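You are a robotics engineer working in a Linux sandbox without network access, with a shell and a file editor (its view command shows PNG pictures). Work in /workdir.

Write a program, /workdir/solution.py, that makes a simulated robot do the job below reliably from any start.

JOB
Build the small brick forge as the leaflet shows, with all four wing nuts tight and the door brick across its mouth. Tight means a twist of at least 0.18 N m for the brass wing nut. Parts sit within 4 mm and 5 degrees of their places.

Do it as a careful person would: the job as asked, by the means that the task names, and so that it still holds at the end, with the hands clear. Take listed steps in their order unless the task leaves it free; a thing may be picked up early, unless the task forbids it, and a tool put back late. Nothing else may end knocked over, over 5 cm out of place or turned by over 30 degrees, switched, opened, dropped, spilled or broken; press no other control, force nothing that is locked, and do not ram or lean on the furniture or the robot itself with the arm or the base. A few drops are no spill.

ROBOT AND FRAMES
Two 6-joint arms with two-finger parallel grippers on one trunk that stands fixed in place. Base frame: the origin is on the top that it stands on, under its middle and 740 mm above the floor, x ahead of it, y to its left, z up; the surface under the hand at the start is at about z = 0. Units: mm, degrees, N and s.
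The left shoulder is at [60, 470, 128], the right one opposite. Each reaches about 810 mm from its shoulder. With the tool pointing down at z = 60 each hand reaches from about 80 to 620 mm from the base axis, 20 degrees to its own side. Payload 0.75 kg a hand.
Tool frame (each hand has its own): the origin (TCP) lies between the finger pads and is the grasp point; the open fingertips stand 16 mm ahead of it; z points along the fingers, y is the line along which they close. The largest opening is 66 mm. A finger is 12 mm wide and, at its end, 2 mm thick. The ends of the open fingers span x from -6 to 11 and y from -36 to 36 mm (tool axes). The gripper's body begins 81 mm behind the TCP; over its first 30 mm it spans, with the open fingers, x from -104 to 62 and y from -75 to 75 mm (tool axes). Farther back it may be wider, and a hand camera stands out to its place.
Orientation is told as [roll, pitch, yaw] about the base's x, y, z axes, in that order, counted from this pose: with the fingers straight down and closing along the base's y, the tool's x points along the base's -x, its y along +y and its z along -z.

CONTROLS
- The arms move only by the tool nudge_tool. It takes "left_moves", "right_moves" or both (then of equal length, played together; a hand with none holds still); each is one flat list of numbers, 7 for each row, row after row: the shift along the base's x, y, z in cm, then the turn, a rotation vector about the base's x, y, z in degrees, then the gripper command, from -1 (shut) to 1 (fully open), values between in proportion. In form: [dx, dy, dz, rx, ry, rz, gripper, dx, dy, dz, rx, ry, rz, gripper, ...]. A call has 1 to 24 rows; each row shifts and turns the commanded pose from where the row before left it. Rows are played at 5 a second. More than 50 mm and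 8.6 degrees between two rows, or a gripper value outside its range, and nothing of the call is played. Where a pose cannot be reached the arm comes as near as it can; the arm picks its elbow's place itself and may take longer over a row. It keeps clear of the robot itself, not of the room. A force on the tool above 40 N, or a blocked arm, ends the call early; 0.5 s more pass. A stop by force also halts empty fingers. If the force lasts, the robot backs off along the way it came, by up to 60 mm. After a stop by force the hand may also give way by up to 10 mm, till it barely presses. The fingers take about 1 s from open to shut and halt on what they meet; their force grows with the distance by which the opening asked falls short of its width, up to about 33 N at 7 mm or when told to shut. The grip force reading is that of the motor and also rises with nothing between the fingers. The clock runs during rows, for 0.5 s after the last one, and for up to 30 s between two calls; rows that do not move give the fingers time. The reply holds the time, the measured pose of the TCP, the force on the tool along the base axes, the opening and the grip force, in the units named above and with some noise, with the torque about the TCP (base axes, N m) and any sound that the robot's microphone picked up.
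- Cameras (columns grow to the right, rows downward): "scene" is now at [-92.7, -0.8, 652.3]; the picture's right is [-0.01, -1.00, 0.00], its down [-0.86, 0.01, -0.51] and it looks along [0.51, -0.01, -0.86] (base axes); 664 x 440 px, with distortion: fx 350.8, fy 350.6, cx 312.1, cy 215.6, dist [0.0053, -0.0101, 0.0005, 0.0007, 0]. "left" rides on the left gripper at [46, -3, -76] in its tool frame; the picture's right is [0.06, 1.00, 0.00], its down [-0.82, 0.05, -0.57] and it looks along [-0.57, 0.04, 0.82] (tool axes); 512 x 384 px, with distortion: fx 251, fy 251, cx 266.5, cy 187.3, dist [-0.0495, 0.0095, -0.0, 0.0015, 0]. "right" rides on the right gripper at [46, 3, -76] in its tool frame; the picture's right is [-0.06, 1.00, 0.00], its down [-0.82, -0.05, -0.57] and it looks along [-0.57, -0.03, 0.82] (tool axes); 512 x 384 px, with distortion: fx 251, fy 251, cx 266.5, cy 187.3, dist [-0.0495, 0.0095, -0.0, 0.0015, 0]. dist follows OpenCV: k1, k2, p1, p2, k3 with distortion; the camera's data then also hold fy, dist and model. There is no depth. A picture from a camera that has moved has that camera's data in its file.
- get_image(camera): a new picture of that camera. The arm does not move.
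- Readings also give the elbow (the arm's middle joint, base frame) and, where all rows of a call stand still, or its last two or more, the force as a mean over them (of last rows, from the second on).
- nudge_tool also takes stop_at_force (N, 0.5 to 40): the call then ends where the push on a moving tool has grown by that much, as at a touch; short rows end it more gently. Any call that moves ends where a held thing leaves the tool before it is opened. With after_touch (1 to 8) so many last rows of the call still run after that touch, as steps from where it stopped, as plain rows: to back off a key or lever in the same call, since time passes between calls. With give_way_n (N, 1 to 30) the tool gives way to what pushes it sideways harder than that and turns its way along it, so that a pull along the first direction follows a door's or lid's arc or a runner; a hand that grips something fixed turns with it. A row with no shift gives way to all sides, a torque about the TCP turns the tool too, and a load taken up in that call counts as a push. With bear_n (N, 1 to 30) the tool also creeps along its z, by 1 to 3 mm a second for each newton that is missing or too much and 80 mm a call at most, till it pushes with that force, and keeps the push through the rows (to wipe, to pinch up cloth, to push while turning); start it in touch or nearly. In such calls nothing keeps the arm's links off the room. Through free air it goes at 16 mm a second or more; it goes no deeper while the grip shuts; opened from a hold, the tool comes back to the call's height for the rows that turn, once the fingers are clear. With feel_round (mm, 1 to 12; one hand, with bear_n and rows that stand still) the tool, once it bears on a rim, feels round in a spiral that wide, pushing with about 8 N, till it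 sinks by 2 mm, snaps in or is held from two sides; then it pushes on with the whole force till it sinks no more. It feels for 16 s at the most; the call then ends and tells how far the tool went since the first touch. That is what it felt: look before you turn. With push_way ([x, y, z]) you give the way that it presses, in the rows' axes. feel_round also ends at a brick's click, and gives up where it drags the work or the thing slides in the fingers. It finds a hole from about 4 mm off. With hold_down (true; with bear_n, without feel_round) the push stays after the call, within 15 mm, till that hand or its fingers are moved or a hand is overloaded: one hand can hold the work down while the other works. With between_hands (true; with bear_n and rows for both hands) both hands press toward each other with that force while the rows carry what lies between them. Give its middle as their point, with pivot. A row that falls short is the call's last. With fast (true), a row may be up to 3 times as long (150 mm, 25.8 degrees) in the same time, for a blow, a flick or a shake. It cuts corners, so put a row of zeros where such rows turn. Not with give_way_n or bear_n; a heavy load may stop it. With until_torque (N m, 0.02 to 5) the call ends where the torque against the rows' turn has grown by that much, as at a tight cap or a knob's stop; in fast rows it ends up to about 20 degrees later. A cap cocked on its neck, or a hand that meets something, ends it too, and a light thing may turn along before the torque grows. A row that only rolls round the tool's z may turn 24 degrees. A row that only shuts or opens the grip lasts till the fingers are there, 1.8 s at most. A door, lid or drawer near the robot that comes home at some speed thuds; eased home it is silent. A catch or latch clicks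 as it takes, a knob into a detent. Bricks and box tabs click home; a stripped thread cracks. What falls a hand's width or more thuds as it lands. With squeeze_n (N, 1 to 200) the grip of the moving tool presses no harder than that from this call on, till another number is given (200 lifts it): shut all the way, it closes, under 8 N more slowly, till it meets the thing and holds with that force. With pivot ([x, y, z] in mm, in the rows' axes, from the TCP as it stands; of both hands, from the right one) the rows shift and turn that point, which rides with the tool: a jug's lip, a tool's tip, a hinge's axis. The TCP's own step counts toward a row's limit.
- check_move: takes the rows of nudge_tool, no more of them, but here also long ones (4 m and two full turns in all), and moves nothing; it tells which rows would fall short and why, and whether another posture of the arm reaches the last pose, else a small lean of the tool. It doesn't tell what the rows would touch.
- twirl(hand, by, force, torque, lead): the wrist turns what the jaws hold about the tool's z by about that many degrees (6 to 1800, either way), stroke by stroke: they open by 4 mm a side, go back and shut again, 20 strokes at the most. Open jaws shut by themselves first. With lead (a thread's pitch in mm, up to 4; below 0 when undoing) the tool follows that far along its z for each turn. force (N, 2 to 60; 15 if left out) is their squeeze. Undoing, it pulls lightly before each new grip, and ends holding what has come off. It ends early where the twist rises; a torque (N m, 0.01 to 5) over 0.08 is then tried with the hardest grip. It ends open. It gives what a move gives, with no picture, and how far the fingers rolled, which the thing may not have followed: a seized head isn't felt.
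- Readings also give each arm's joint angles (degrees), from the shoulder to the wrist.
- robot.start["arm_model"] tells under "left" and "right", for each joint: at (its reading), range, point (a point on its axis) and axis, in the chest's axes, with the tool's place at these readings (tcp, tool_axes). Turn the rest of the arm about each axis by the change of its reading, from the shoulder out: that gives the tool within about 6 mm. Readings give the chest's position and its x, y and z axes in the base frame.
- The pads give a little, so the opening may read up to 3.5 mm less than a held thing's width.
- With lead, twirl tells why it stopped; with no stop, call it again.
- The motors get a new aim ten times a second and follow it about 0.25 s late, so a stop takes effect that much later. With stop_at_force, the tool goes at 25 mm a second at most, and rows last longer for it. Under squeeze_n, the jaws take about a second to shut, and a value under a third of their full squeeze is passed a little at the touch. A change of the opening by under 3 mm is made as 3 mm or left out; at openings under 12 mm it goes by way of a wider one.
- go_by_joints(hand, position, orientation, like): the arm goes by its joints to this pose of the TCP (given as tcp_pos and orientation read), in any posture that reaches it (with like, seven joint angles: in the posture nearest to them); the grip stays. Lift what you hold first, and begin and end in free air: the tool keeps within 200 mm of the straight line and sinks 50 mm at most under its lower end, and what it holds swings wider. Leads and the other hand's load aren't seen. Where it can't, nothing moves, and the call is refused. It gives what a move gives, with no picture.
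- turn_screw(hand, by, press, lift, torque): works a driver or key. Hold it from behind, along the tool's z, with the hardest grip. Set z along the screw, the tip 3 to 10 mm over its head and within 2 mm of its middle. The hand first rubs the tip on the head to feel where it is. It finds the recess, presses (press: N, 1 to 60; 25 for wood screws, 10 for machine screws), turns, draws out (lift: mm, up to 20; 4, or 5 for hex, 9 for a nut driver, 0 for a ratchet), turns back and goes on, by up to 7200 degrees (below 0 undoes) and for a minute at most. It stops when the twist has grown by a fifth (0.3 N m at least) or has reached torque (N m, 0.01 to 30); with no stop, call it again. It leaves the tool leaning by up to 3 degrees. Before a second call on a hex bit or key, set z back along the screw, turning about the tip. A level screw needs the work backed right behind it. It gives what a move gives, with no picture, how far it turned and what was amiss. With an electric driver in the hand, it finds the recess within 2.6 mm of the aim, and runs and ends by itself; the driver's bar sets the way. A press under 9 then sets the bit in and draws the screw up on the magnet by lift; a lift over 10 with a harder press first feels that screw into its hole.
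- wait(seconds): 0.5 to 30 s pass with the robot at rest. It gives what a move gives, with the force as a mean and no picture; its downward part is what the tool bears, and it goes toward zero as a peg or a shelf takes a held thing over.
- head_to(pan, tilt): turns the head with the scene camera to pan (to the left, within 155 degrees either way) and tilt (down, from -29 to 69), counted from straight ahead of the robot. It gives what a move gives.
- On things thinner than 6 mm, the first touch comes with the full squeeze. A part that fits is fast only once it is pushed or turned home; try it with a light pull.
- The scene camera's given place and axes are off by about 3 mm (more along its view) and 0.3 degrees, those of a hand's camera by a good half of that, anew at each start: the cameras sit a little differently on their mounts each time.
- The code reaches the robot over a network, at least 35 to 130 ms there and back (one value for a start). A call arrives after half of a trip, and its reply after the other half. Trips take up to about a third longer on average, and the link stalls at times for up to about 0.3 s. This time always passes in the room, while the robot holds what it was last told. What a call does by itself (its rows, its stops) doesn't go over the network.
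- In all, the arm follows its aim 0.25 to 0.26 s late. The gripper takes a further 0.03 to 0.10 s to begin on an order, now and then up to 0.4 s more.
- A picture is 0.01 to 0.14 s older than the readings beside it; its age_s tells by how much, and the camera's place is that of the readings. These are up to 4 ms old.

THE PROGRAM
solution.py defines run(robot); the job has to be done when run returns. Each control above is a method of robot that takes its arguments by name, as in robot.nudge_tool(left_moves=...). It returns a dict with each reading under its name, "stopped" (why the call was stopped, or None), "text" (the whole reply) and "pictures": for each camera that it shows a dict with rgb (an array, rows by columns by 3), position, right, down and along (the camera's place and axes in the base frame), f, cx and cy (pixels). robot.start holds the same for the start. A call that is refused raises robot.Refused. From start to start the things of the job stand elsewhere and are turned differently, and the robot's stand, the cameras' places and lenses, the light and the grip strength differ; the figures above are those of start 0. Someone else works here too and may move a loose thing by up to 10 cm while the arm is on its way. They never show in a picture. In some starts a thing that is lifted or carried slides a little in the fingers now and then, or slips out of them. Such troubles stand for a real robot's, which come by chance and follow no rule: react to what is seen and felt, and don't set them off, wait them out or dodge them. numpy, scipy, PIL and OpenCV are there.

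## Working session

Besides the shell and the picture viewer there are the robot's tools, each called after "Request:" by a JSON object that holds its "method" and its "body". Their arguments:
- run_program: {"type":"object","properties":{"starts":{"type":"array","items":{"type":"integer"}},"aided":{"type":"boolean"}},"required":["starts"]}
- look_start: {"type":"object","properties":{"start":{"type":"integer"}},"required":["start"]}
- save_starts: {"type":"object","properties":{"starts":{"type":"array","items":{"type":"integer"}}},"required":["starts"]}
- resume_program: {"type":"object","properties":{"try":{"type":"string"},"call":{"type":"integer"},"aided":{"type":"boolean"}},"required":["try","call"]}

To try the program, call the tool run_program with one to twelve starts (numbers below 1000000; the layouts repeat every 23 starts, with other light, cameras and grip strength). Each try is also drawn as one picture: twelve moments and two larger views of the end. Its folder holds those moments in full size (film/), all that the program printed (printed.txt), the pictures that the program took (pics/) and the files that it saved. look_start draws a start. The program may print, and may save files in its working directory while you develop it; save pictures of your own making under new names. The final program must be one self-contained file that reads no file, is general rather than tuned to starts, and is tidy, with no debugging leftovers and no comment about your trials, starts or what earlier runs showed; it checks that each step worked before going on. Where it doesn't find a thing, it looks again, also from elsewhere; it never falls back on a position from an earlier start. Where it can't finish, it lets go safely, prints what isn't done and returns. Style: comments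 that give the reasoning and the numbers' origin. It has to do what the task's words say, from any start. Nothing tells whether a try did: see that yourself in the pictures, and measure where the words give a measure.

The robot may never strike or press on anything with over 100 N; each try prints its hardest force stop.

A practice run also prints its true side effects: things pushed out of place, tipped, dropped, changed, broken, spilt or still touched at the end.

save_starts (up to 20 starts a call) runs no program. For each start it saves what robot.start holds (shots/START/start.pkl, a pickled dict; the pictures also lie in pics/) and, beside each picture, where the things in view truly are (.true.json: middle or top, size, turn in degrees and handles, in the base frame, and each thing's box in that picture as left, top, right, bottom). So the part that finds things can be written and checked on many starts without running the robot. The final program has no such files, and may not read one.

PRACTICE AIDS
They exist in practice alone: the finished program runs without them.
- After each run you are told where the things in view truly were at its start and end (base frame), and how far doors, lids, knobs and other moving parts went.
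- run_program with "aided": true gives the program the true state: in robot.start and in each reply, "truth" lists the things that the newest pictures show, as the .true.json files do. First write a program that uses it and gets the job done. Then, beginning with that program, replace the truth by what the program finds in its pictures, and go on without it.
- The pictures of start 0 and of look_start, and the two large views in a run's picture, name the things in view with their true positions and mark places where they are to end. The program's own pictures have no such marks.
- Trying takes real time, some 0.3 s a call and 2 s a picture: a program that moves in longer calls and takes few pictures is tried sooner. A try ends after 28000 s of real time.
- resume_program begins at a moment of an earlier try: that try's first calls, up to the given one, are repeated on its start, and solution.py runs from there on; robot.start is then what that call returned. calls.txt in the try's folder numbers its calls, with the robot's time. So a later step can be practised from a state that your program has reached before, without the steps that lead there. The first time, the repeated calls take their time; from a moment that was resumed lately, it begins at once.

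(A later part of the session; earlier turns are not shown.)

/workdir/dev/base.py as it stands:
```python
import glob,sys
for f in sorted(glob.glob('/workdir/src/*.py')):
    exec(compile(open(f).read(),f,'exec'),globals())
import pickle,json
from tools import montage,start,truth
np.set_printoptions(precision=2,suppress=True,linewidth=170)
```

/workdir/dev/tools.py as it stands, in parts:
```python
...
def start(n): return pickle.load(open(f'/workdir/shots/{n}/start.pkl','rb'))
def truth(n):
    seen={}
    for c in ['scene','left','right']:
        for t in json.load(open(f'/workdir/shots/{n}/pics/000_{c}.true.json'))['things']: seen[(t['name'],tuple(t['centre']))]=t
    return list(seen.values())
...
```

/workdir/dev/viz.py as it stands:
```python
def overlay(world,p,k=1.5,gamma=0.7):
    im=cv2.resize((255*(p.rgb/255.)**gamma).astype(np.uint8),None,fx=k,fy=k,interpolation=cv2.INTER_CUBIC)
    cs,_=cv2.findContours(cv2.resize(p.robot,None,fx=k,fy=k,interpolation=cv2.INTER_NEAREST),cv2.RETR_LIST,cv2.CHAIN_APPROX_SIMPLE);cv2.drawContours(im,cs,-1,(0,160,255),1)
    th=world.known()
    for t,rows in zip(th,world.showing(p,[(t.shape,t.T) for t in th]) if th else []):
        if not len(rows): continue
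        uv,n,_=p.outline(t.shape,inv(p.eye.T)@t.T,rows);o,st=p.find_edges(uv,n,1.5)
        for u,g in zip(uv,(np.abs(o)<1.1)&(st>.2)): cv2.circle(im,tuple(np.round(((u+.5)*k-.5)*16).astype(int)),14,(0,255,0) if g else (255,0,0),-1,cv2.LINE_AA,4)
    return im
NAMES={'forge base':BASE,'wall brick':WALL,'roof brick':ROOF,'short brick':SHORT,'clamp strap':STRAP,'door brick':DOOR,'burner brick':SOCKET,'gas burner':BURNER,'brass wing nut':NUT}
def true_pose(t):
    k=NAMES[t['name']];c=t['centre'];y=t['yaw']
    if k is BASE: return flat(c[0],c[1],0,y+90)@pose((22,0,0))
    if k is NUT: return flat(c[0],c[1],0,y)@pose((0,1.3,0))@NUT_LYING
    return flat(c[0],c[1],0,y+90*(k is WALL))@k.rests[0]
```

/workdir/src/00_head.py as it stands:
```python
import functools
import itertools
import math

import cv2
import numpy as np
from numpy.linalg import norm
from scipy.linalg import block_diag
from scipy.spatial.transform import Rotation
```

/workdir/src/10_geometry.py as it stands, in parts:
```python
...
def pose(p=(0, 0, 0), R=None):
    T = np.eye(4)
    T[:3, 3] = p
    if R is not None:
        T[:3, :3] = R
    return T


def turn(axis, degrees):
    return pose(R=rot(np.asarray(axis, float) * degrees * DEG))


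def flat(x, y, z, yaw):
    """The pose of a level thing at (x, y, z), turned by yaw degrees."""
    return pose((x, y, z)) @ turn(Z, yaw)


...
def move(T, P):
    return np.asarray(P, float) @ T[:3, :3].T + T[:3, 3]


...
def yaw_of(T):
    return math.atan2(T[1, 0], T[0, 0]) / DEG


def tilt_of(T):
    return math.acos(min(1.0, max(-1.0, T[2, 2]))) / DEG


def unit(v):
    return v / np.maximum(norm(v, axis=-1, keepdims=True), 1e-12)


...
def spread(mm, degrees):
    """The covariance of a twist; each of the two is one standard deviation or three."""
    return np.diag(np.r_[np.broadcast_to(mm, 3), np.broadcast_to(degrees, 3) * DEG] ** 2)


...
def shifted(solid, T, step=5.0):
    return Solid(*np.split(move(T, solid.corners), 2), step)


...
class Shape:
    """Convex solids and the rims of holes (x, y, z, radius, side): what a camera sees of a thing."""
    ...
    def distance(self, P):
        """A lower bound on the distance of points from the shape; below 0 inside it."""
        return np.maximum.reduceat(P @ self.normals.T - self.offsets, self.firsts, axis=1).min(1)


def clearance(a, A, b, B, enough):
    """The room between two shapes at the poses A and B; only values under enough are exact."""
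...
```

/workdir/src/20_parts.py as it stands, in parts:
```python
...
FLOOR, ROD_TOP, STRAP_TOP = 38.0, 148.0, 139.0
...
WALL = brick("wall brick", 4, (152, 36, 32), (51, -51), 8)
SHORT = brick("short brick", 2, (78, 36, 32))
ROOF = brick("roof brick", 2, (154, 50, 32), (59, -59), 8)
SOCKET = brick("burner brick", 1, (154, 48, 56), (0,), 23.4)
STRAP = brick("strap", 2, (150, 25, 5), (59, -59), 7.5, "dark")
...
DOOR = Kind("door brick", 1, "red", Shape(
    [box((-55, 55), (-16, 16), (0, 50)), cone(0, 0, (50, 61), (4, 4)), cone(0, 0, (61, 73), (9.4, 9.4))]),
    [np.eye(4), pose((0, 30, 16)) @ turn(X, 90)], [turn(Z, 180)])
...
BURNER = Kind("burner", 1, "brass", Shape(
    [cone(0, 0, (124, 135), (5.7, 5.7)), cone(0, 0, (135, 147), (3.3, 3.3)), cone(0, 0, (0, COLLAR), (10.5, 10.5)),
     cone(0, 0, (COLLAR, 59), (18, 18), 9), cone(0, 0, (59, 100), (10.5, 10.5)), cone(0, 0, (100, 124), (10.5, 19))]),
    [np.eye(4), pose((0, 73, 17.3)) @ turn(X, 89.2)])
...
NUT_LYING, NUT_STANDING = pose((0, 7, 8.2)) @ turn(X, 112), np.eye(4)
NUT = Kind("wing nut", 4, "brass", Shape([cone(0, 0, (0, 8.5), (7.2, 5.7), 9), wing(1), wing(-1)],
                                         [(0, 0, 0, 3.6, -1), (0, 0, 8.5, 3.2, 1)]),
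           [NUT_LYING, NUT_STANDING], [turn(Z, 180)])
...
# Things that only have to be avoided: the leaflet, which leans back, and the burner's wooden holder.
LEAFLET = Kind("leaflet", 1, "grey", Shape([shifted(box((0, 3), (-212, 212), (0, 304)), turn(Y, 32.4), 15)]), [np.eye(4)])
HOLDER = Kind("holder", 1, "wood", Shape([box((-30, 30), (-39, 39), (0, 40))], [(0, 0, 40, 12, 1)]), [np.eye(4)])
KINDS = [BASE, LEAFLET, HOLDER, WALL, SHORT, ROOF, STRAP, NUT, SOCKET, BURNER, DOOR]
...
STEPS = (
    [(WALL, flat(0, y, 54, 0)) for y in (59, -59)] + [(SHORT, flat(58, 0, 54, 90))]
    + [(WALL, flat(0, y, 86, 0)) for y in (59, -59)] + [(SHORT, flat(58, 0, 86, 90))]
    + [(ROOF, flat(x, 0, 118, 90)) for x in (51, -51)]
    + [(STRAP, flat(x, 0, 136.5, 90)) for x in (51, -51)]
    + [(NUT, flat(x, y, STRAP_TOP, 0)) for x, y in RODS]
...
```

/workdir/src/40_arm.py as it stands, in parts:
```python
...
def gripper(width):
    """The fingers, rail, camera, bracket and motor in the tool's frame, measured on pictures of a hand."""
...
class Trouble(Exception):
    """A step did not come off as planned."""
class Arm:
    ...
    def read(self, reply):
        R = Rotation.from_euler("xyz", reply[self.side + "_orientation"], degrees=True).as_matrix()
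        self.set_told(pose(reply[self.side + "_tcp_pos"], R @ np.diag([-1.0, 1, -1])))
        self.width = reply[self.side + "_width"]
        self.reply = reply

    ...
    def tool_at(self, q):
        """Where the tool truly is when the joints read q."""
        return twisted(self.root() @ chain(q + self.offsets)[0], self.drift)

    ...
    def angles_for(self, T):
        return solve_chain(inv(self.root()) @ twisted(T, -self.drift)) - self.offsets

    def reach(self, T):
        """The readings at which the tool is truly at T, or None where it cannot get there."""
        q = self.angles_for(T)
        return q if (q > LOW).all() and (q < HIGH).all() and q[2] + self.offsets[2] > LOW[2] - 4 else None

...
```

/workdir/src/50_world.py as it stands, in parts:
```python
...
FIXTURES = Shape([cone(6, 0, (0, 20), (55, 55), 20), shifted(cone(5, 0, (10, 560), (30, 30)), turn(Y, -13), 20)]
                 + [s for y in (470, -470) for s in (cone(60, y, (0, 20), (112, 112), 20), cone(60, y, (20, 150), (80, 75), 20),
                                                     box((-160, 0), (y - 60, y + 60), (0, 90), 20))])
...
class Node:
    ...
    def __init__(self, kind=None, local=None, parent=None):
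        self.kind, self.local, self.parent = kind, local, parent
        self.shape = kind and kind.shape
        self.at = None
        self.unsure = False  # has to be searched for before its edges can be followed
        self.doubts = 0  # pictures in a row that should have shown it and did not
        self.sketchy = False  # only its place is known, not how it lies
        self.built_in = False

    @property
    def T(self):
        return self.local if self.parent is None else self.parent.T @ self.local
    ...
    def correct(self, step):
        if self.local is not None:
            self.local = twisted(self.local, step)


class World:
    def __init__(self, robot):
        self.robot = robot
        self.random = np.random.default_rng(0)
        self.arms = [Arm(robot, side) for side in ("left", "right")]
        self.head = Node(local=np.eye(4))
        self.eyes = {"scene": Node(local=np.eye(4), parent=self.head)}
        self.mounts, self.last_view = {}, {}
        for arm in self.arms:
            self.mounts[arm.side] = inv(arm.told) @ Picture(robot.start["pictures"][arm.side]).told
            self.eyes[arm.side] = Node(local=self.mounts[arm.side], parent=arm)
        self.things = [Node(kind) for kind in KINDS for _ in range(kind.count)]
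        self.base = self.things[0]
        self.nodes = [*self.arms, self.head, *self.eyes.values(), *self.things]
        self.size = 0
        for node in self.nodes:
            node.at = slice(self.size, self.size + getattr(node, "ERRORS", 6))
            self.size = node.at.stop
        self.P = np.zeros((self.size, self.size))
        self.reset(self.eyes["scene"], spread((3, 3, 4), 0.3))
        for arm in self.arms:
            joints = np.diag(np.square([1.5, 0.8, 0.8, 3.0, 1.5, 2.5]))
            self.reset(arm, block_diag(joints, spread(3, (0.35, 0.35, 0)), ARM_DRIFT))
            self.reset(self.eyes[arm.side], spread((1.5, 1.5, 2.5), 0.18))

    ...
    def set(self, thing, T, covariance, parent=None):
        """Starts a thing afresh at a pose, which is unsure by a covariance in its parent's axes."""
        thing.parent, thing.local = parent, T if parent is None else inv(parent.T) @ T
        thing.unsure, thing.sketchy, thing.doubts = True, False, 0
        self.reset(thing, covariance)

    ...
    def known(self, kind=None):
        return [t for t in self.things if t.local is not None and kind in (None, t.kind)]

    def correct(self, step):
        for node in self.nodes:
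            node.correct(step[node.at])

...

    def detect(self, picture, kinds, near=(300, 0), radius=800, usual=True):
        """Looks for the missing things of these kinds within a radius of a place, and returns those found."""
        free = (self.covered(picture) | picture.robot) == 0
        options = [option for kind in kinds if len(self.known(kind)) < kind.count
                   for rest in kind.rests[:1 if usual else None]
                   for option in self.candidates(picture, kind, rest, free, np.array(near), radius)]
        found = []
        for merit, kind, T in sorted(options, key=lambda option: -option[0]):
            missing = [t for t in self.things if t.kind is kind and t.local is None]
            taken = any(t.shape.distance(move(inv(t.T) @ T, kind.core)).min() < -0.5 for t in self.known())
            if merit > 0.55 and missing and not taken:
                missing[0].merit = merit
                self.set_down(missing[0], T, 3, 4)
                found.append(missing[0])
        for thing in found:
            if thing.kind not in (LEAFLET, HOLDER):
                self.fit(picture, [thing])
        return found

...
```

```bash
cd /workdir && python3 - <<'EOF'
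s=open('src/20_parts.py').read()
s=s.replace("Shape([shifted(box((0, 3), (-212, 212), (0, 304)), turn(Y, 32.4), 15)])","Shape([shifted(box((0, 3), (-210, 210), (0, 300)), pose((0, 0, 6)) @ turn(Y, 30), 15)])")
s=s.replace("Shape([box((-30, 30), (-39, 39), (0, 40))], [(0, 0, 40, 12, 1)])","Shape([box((-35, 35), (-35, 35), (0, 45))], [(0, 0, 45, 12, 1)])")
open('src/20_parts.py','w').write(s)
s=open('src/50_world.py').read()
s=s.replace("radius=800, usual=True):","radius=800, usual=True, least=0.6):").replace("if merit > 0.55 and","if merit > least and")
s=s.replace('''                found.append(missing[0])
''','''                found.append(missing[0])
                if kind is STRAP and T[2, 3] > 10:
                    self.rack = self.rack[-1:] + [T]
''')
s=s.replace('''        self.base = self.things[0]
''','''        self.base = self.things[0]
        self.rack = []  # where straps were seen on their rack, which stays behind
''')
s=s.replace('''        self.built_in = False

''','''        self.built_in = False
        self.merit = 0.0  # how well it fitted when it was found

''')
open('src/50_world.py','w').write(s)
EOF
cat > src/60_plan.py <<'EOF'
# ---------------------------------------------------------------------------
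# Planning: grips, chains of pick and place, and paths that keep clear of everything known.
# ---------------------------------------------------------------------------

DOWN = turn(X, 180)  # a tool that points down, its camera towards +x
RACK = Shape([box((-48, 48), (-30, 30), (-14.5, -2.5), 12)])  # about a strap that lies on it
HOVER = 50.0  # how far over its grip a hand stops to look
NUT_RIGHTED = pose((0, 0, 2.2)) @ turn(X, 12)  # let go from here, a nut drops onto its boss

# tool: its pose in the part's frame; width: what the fingers close on; spread: what they must clear on the way.
Grip = collections.namedtuple("Grip", "tool width spread cost")
# tool: the pose of the hand; opening: of the fingers there; drop: how far the part is let go over its place.
Stop = collections.namedtuple("Stop", "arm grip tool opening drop cost")
# A place in the forge or on the table. gate: the height over it from which the part has to be lined up.
Goal = collections.namedtuple("Goal", "T gate side final")


def raised(T, height):
    return pose(Z * height) @ T


def grip_at(point, heading, lean, depth):
    """A tool over a point, which lies depth mm ahead of the TCP. It leans about the line of closing,
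    towards its camera if lean is positive."""
    return pose(point) @ turn(Z, heading) @ turn(Y, lean) @ DOWN @ pose((0, 0, -depth))


def is_lying(kind, T):
    return abs(T[2, 2]) < 0.7 if kind is not NUT else T[2, 2] < 0.7


def grips(kind, lying):
    """The ways to hold a part. Upright costs least; a lean brings the wrist nearer to the shoulder."""
    found = []
    if kind is NUT and lying:
        # By the wing tips, 3.7 mm over the table, with the corner of the fingertips down on the table.
        tips = move(NUT_LYING, (0, 0, 12))
        for heading, leans in ((90, (0, 12, -12, -25, -38, -42)), (-90, (0, -25, 25, 46, 50))):
            for lean in leans:
                T = grip_at(tips, heading, lean, 13.5) @ pose((-2.5 * math.sin(lean * DEG), 0, 0))
                T = raised(T, 0.3 - move(T, [(6, 0, 16), (-6, 0, 16)])[:, 2].min())
                found.append(Grip(inv(NUT_LYING) @ T, 32.4, 32.4, abs(lean) / 40 + (heading < 0) * 0.5))
    elif kind is NUT:
        found = [Grip(grip_at((0, 0, 12), heading, lean, 6.5), 32.4, 32.4, abs(lean) / 8)
                 for heading in (90, -90) for lean in (0, -8, 8, -16, 16, -24, 24)]
    elif kind is BURNER:  # by the tube between collar and bell, with the camera above so that it sees the foot
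        found = [Grip(grip_at((0, 0, 79), heading, lean, 4), 21, 38, (lean + 60) ** 2 / 100)
                 for heading in range(0, 360, 15) for lean in (-60, -52, -68)]
    elif kind is DOOR:  # by the knob
        found = [Grip(grip_at((0, 0, 67), heading, lean, 5), 18.8, 18.8, abs(lean) / 25 + (lean > 0) * 0.5 + (heading % 180 != 90) * 0.3)
                 for heading in range(0, 360, 30) for lean in (0, -20, 20, -35, 35, -50)]
    else:
        length, width, height = kind.shape.high - kind.shape.low
        # A part with holes is held off its middle, so that the camera looks straight down the nearer hole.
        aside = {WALL: 14, ROOF: 20, STRAP: 18}.get(kind, 0)
        # The fingertips end this far under the top: as low as the neighbours in the forge allow.
        sunk = {WALL: (24, 18), SHORT: (22, 17), SOCKET: (19,), STRAP: (5,)}.get(kind, (24,))
        depth = 14.5 if kind is STRAP else 8
        for heading, lean, tips in itertools.product((0, 180), (0, -8, 8, -16, 16, -25, 25, -35, 35, -45), sunk):
            T = turn(Z, heading) @ grip_at((aside, 0, height / 2 - tips + 16 - depth), 0, lean, depth)
            if kind is STRAP:
                T = raised(T, height / 2 - tips - move(T, [(6, 0, 16), (-6, 0, 16)])[:, 2].min())
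            found.append(Grip(T, width, width, abs(lean) / (8 if kind is STRAP else 20) + (lean > 0) * 0.3 + (sunk[0] - tips) / 4))
    return sorted(found, key=lambda grip: grip.cost)


def forge_goal(kind, T):
    """The goal for a part whose place is T, with what stands in its way: rods, neighbours or the lip."""
    foot = T[2, 3] + kind.shape.low[2]
    top = {SHORT: foot + 32, SOCKET: 134, BURNER: 158, DOOR: 46}.get(kind, ROD_TOP)
    return Goal(T, top - foot, np.zeros(3), True)


class Planner:
    def __init__(self, world):
        self.world = world

    def obstacles(self, *but):
        found = [(t.shape, t.T) for t in self.world.known() if t not in but and t.parent not in self.world.arms]
        return found + [(RACK, T) for T in self.world.rack if not any(t.kind is STRAP for t in but)] + [(FIXTURES, np.eye(4))]

    def room(self, arm, q, opening, obstacles, enough, load=None, table=True):
        """The least distance of the hand, the forearm and a load (shape, pose in the hand) from the obstacles."""
        T = arm.tool_at(q)
        hand = gripper(round(opening))
        bodies = [(hand, T)] + ([(load[0], T @ load[1])] if load else [])
        room = enough
        for shape, at in bodies:
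            heights = move(at, shape.corners)[:, 2]
            room = min(room, heights.min() if table else heights[:32].min() - 6)
            for other in obstacles:
                room = min(room, clearance(shape, at, *other, enough))
        balls = arm.balls(q)[3:]
        room = min(room, balls[:, 2].min() - 45)
        for shape, at in obstacles:
            if norm(balls - move(at, shape.middle), axis=1).min() < shape.radius + 45 + enough:
                room = min(room, shape.distance(move(inv(at), balls)).min() - 45)
        return room

    def within(self, arm, T):
        """A quick test of whether the wrist can be near this pose at all."""
        return norm(T[:3, 3] - HAND * T[:3, 2] - arm.shoulder) < 612

    def strain(self, *postures):
        """A cost for working near the end of a joint's range, where there is little room to correct."""
        return max(np.clip(1 - np.minimum(q - LOW, HIGH - q) / [10, 8, 22, 20, 14, 15], 0, 1).sum() for q in postures) * 2

    def take_hold(self, arm, kind, T, grip, obstacles):
        """The stop at which an arm can take a part at T with this grip, or None."""
        tool = T @ grip.tool
        postures = self.within(arm, raised(tool, 20)) and [arm.reach(raised(tool, h)) for h in (0, HOVER - 15)]
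        if not postures or any(q is None for q in postures):
            return None
        for penalty, extra in ((0, 20), (0.3, 12), (1.0, 7)):
            opening = min(OPEN, grip.spread + extra)
            if self.room(arm, postures[0], opening, obstacles, 8, table=False) > (5 if extra > 7 else 1.5):
                middle = arm.reach(raised(tool, 17))
                if min(self.room(arm, q, opening, obstacles, 8) for q in (middle, postures[1])) > 3:
                    return Stop(arm, grip, tool, opening, 0, grip.cost + penalty + self.strain(*postures))
        return None

    def set_in(self, arm, kind, goal, grip, obstacles):
        """The stop at which an arm with this grip can let go of a part at a goal, or None."""
        tool = goal.T @ grip.tool
        entry = self.entry(kind, goal, tool)
        postures = self.within(arm, entry) and [arm.reach(tool), arm.reach(entry)]
        if not postures or any(q is None for q in postures):
            return None
        opening = min(OPEN, grip.spread + 9)
        # In the lowest course the hand would meet the rods, so it lets go a little early.
        for drop in (0, 3, 5, 7, 9, 11, 13) if goal.final and kind in (WALL, SHORT) else (0,):
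            q = arm.reach(raised(tool, drop))
            if q is not None and self.room(arm, q, opening, obstacles, 8, table=False) > (2.4 if goal.final else 6):
                way = [arm.angles_for(raised(tool, h)) for h in np.linspace(drop, entry[2, 3] - tool[2, 3], 4)[1:]]
                if min(self.room(arm, q, opening, obstacles, 8) for q in way) > 2.4:
                    cost = drop / (5 if kind is SHORT else 10) + self.strain(*postures)
                    return Stop(arm, grip, tool, opening, drop, cost)
        return None

    def entry(self, kind, goal, tool):
        """Where the way in begins: over everything that the part has to pass."""
        if kind is DOOR and goal.final:
            return pose(goal.T[:3, 1] * 18) @ raised(tool, 30)
        over = {SHORT: ROD_TOP + 28 - goal.T[2, 3], SOCKET: 70}.get(kind, 0) if goal.final else 0
        return raised(tool, max(over, goal.gate + (14 if kind is NUT else 20)))

    def turned(self, kind, goal):
        """The goal in each turn of the part that comes to the same."""
        if not goal.final:
            return [goal]
        angles = range(0, 360, 15) if kind in (NUT, BURNER) else (0, 180)
        return [goal._replace(T=goal.T @ turn(Z, angle)) if kind is not DOOR or angle == 0
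                else goal._replace(T=goal.T @ turn(Z, angle)) for angle in angles]

    def picks(self, kind, T, obstacles, choices):
        stops = (self.take_hold(arm, kind, T, grip, obstacles) for arm, grip in choices)
        return sorted(filter(None, stops), key=lambda stop: stop.cost)

    def route(self, thing, goal):
        """The first pick and place of the cheapest way to bring a part to its goal: (cost, pick, goal, place)."""
        kind, arms = thing.kind, self.world.arms
        obstacles = self.obstacles(thing)
        lying = is_lying(kind, thing.T)
        now = self.picks(kind, thing.T, obstacles, itertools.product(arms, grips(kind, lying)))
        if not now:
            return None
        # A round part is the same in every turn, so one turn of the goal and all its grips will do.
        ends = [goal] if kind is BURNER else self.turned(kind, goal)
        last = {}
        for arm, (number, grip) in itertools.product(arms, enumerate(grips(kind, False))):
            if kind is NUT and last and grip.cost > 1 + min(stop.grip.cost for stop, _ in last.values()):
                continue
            stops = [(stop, end) for end in ends for stop in [self.set_in(arm, kind, end, grip, obstacles)] if stop]
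            if stops:
                last[arm, number] = min(stops, key=lambda pair: pair[0].cost)
        if not last:
            return None
        best = None
        for pick in now[:12] if not lying else ():
            for end in self.turned(kind, goal):
                place = self.set_in(pick.arm, kind, end, pick.grip, obstacles)
                if place and (best is None or pick.cost + place.cost < best[0]):
                    best = pick.cost + place.cost, pick, end, place
        onward = [(stop.arm, stop.grip, stop.cost) for stop, _ in last.values()]
        if best and best[0] < 3 + min(grip.cost + cost for _, grip, cost in onward):
            return best
        if kind is NUT and lying:
            return self.right_nut(thing, now, onward, obstacles)
        if kind is BURNER:
            onward = [(arm, grip, 0) for arm in {arm for arm, _, _ in onward} for grip in grips(kind, False)[:24]]
        rest = NUT_STANDING if kind is NUT else kind.rests[-1 if kind is STRAP else 0]
        relay = self.by_way_of_table(kind, thing.T, now, rest, rest, onward, obstacles)
        return min(filter(None, (best, relay)), key=lambda way: way[0], default=None)

    def right_nut(self, nut, now, onward, obstacles):
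        """A nut taken with the hand leaning over its wings and let go with the opposite lean stands up.
        Where there is no room for that, it is first laid down somewhere else."""
        def leaning(grip):
            return (NUT_RIGHTED @ grip.tool)[2, 2] < -0.45
        ready = [pick for pick in now if leaning(pick.grip)]
        anyhow = [(arm, grip, 2) for arm in self.world.arms for grip in grips(NUT, False)[:2]]
        way = ready and self.by_way_of_table(NUT, nut.T, ready, NUT_RIGHTED, NUT_STANDING, onward + anyhow, obstacles)
        if way:
            return way
        later = [(arm, grip, 3) for arm in {pick.arm for pick in now} for grip in grips(NUT, True) if leaning(grip)]
        return self.by_way_of_table(NUT, nut.T, now, raised(NUT_LYING, 1), NUT_LYING, later, obstacles)

    def free_spots(self, kind, rest, obstacles):
        """Poses on the table, in random order, where a part would lie clear of everything else."""
        for _ in range(6000):
            x, y, yaw = self.world.random.uniform((70, -420, -180), (560, 420, 180))
            if self.world.random.random() < 0.6:  # both arms reach only the strip along the middle
                y /= 2
            yield flat(x, y, 0, yaw)

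    def by_way_of_table(self, kind, T, picks, let_go, rest, onward, obstacles):
        """A spot on the table where one of these picks can put the part, for one of the onward grips to take it."""
        onward = sorted(onward, key=lambda choice: choice[1].cost + choice[2])
        best, tested = None, 0
        for spot in self.free_spots(kind, rest, obstacles):
            there, goal = spot @ rest, Goal(spot @ let_go, 8, np.zeros(3), False)
            givers = [pick for pick in picks if self.within(pick.arm, raised(goal.T @ pick.grip.tool, 45))]
            takers = givers and [choice for choice in onward if self.within(choice[0], raised(there @ choice[1].tool, 50))]
            if not takers:
                continue
            cost = 2 + norm(spot[:2, 3] - T[:2, 3]) / 500
            if best and cost + givers[0].cost + takers[0][1].cost + takers[0][2] > best[0] - 0.1:
                continue
            room = min(clearance(kind.shape, there, *other, 40) for other in obstacles)
            if room < (22 if kind is NUT else 10):
                continue
            cost += (40 - room) / 30
            give = next(((pick, stop) for pick in givers[:8]
                         for stop in [self.set_in(pick.arm, kind, goal, pick.grip, obstacles)] if stop), None)
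            take = give and next((stop.cost + more for arm, grip, more in takers[:10]
                                  for stop in [self.take_hold(arm, kind, there, grip, obstacles)] if stop), None)
            if take is not None and (best is None or cost + give[0].cost + give[1].cost + take < best[0]):
                best = cost + give[0].cost + give[1].cost + take, give[0], goal, give[1]
            tested += 1
            if tested > (60 if best else 400):
                break
        return best

    def path(self, arm, goal, opening):
        """Joint angles that lead from where the arm is to a goal, 22 mm clear of everything but at the two ends."""
        obstacles = self.obstacles()
        for other in self.world.arms:
            if other is not arm:
                obstacles.append((gripper(OPEN), other.T))
        load = arm.load and (arm.load.shape, arm.load.local)
        ends = [(arm.tool_at(q)[:3, 3], min(22, self.room(arm, q, opening, obstacles, 22, load)) - 1.5) for q in (arm.q, goal)]

        def free(a, b):
            count = math.ceil((np.abs(b - a) * DEG * [550, 550, 400, 220, 220, 120]).sum() / 22) + 1
            for s in sorted(np.linspace(0, 1, count), key=lambda s: abs(s - 0.5) * 7 % 1):
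                q = a + s * (b - a)
                here = arm.tool_at(q)[:3, 3]
                need = min([22] + [room + 0.25 * max(0, norm(here - end) - 25) for end, room in ends])
                if self.room(arm, q, opening, obstacles, 22, load) < need - 0.01:
                    return False
            return True

        def over(q, height):
            """Straight up from q; where the arm is too short for that, it draws in as it rises."""
            T = arm.tool_at(q)
            inward = unit((arm.shoulder - T[:3, 3]) * [1, 1, 0])
            tries = (arm.reach(pose(inward * pull) @ raised(T, height)) for pull in (0, 15, 30, 50, 80, 120))
            return next((up for up in tries if up is not None), q)

        if free(arm.q, goal):
            return [goal]
        starts, finishes = [[arm.q]], [[goal]]
        for height in (30, 60, 95, 135, 180):
            for ways in (starts, finishes):
                up = over(ways[0][0], height)
                if free(ways[-1][-1], up):
                    ways.append(ways[-1] + [up])
            for a, b in itertools.product(starts[-2:], finishes[-2:]):
                if free(a[-1], b[-1]):
                    return a[1:] + b[::-1]
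        for _ in range(150):
            a, b = (ways[self.world.random.integers(len(ways))] for ways in (starts, finishes))
            via = a[-1] + (b[-1] - a[-1]) * self.world.random.random() + self.world.random.normal(size=6) * [15, 12, 15, 10, 10, 30]
            via = np.clip(via - [0, 12, 0, 0, 0, 0], LOW, HIGH)
            if free(a[-1], via) and free(via, b[-1]):
                return a[1:] + [via] + b[::-1]
        raise Trouble(f"no clear path for the {arm.side} arm")
EOF
python3 - <<'EOF'
s=open('/workdir/src/60_plan.py').read()
s=s.replace('Goal = collections.namedtuple("Goal", "T gate side final")','Goal = collections.namedtuple("Goal", "T gate final")')
s=s.replace("Goal(T, top - foot, np.zeros(3), True)","Goal(T, top - foot, True)").replace("8, np.zeros(3), False)","8, False)")
s=s.replace('''        return [goal._replace(T=goal.T @ turn(Z, angle)) if kind is not DOOR or angle == 0
                else goal._replace(T=goal.T @ turn(Z, angle)) for angle in angles]''','''        return [goal._replace(T=goal.T @ turn(Z, angle)) for angle in angles]''')
s=s.replace("pose(goal.T[:3, 1] * 18) @ raised","pose(-18 * self.world.base.T[:3, 0]) @ raised")
s=s.replace("def free_spots(self, kind, rest, obstacles):","def spots(self):").replace("self.free_spots(kind, rest, obstacles)","self.spots()").replace("Poses on the table, in random order, where a part would lie clear of everything else.","Poses on the table in random order.")
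open('/workdir/src/60_plan.py','w').write(s)
s=open('/workdir/src/00_head.py').read()
open('/workdir/src/00_head.py','w').write('import collections\n'+s)
EOF
cat > dev/t_plan.py <<'EOF'
from base import *
exec(open('viz.py').read())
import time
class R:
    def __init__(s,st): s.start=st
def lean(T): return round(180-tilt_of(T))
for n in map(int,sys.argv[1:]):
    w=World(R(start(n)));P=Planner(w);t0=time.time()
    for t in truth(n):
        k=NAMES[t['name']];th=[x for x in w.things if x.kind is k and x.local is None][0];w.set(th,true_pose(t),spread(1,1))
        if k is STRAP: w.rack.append(th.T)
    for a in w.arms:
        s=1 if a.side=='left' else -1;a.q=a.reach(grip_at((230,s*540,260),180+25*s,0,0))
    out=[]
    for kind,place in STEPS:
        goal=forge_goal(kind,w.base.T@place);txt=kind.name[:5]+':'
        c=[t for t in w.known(kind) if not t.built_in]
        if not c:
            t=[x for x in w.things if x.kind is kind and x.local is None][0];w.set(t,flat(300,-330,0,50)@kind.rests[0],spread(1,1));c=[t]
        th=min(c,key=lambda t:norm(t.T[:2,3]-goal.T[:2,3]))
        for _ in range(4):
            r=P.route(th,goal)
            if not r: txt+='FAIL';break
            cost,pick,g,pl=r;txt+=f'{pick.arm.side[0].upper()}{lean(pick.tool)}'+(f'd{pl.drop}' if pl.drop else '')+(f'({cost:.0f})' if cost>3 else '')
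            w.set(th,g.T if g.final or kind is not NUT else flat(*g.T[:2,3],0,yaw_of(g.T))@(NUT_LYING if is_lying(NUT,g.T) else NUT_STANDING),spread(1,1))
            if g.final: break
        w.set(th,goal.T,spread(1,1));th.built_in=True;out.append(txt)
    print(n,round(time.time()-t0),' '.join(out),flush=True)
EOF
cd dev && (python3 t_plan.py 0 2 4 > ../tmp/o1.txt & python3 t_plan.py 3 8 12; wait; cat ../tmp/o1.txt)
```

```text
3 55 wall :L25d13(4) wall :R8d7 short:FAIL wall :L0 wall :L0R0 short:L16 roof :L16 roof :R0 strap:FAIL strap:FAIL wing :FAIL wing :R0(6)R0(6)R0(6)R0(6) wing :R25(8)R0(6)R0(6)R0(6) wing :R25(8)R0(6)R0(6)R0(6) burne:R16 burne:L60 door :L35(5)L20
8 32 wall :L8d7 wall :L16d3 short:L8 wall :L0 wall :L8 short:L35(3) roof :R25 roof :L16 strap:FAIL strap:FAIL wing :R0(7)R0(6)R0(6)R0(5) wing :R0(6)R0(6)R0(6)R0(6) wing :FAIL wing :FAIL burne:R25 burne:L60 door :L20
0 90 wall :L16d3 wall :L0(5)R16d3 short:R8 wall :L0 wall :L0(4)R16 short:L8 roof :R0 roof :R0 strap:FAIL strap:FAIL wing :R0(6)R0(6)R0(6)R0(6) wing :R0(6)R0(5)R0(6)R0(6) wing :R0(6)R0(6)R0(6)R0(6) wing :R0(6)R0(6)R0(6)R0(6) burne:R0 burne:L60 door :L0(3)L0(3)L0(3)L0(3)
2 32 wall :L0(5)R16d3 wall :L16d3 short:L8 wall :L0(4)R16 wall :L0 short:L0 roof :L0 roof :L8 strap:FAIL strap:FAIL wing :R0(6)R0(6)R0(6)R0(6) wing :R0(6)R0(6)R0(6)R0(6) wing :FAIL wing :FAIL burne:R35 burne:L60 door :FAIL
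4 86 wall :R8d13 wall :R8d7 short:R8 wall :L0R0 wall :L0R0 short:L0R0 roof :R0 roof :R0 strap:FAIL strap:FAIL wing :R25(7)R38(7)R0(6)R0(6) wing :R25(7)R0(6)R0(6)R0(6) wing :R0(6)R0(6)R0(6)R0(6) wing :R0(6)R0(6)R0(6)R0(6) burne:R0 burne:L60 door :L0(4)L0L0L0Traceback (most recent call last):
  File "/workdir/dev/t_plan.py", line 22, in <module>
    r=P.route(th,goal)
  File "/workdir/src/60_plan.py", line 187, in route
    return self.right_nut(thing, now, onward, obstacles)
           ~~~~~~~~~~~~~~^^^^^^^^^^^^^^^^^^^^^^^^^^^^^^^
  File "/workdir/src/60_plan.py", line 205, in right_nut
    return self.by_way_of_table(NUT, nut.T, now, raised(NUT_LYING, 1), NUT_LYING, later, obstacles)
           ~~~~~~~~~~~~~~~~~~~~^^^^^^^^^^^^^^^^^^^^^^^^^^^^^^^^^^^^^^^^^^^^^^^^^^^^^^^^^^^^^^^^^^^^
  File "/workdir/src/60_plan.py", line 234, in by_way_of_table
    take = give and next((stop.cost + more for arm, grip, more in takers[:10]
                    ~~~~^^^^^^^^^^^^^^^^^^^^^^^^^^^^^^^^^^^^^^^^^^^^^^^^^^^^^
                          for stop in [self.take_hold(arm, kind, there, grip, obstacles)] if stop), None)
                          ^^^^^^^^^^^^^^^^^^^^^^^^^^^^^^^^^^^^^^^^^^^^^^^^^^^^^^^^^^^^^^^^^^^^^^^^^^^^^^^
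  File "/workdir/src/60_plan.py", line 235, in <genexpr>
    for stop in [self.take_hold(arm, kind, there, grip, obstacles)] if stop), None)
                 ~~~~~~~~~~~~~~^^^^^^^^^^^^^^^^^^^^^^^^^^^^^^^^^^^
  File "/workdir/src/60_plan.py", line 118, in take_hold
    if min(self.room(arm, q, opening, obstacles, 8) for q in (middle, postures[1])) > 3:
       ~~~^^^^^^^^^^^^^^^^^^^^^^^^^^^^^^^^^^^^^^^^^^^^^^^^^^^^^^^^^^^^^^^^^^^^^^^^^
  File "/workdir/src/60_plan.py", line 118, in <genexpr>
    if min(self.room(arm, q, opening, obstacles, 8) for q in (middle, postures[1])) > 3:
           ~~~~~~~~~^^^^^^^^^^^^^^^^^^^^^^^^^^^^^^^
  File "/workdir/src/60_plan.py", line 84, in room
    T = arm.tool_at(q)
  File "/workdir/src/40_arm.py", line 97, in tool_at
    return twisted(self.root() @ chain(q + self.offsets)[0], self.drift)
                                       ~~^~~~~~~~~~~~~~
TypeError: unsupported operand type(s) for +: 'NoneType' and 'float'
```

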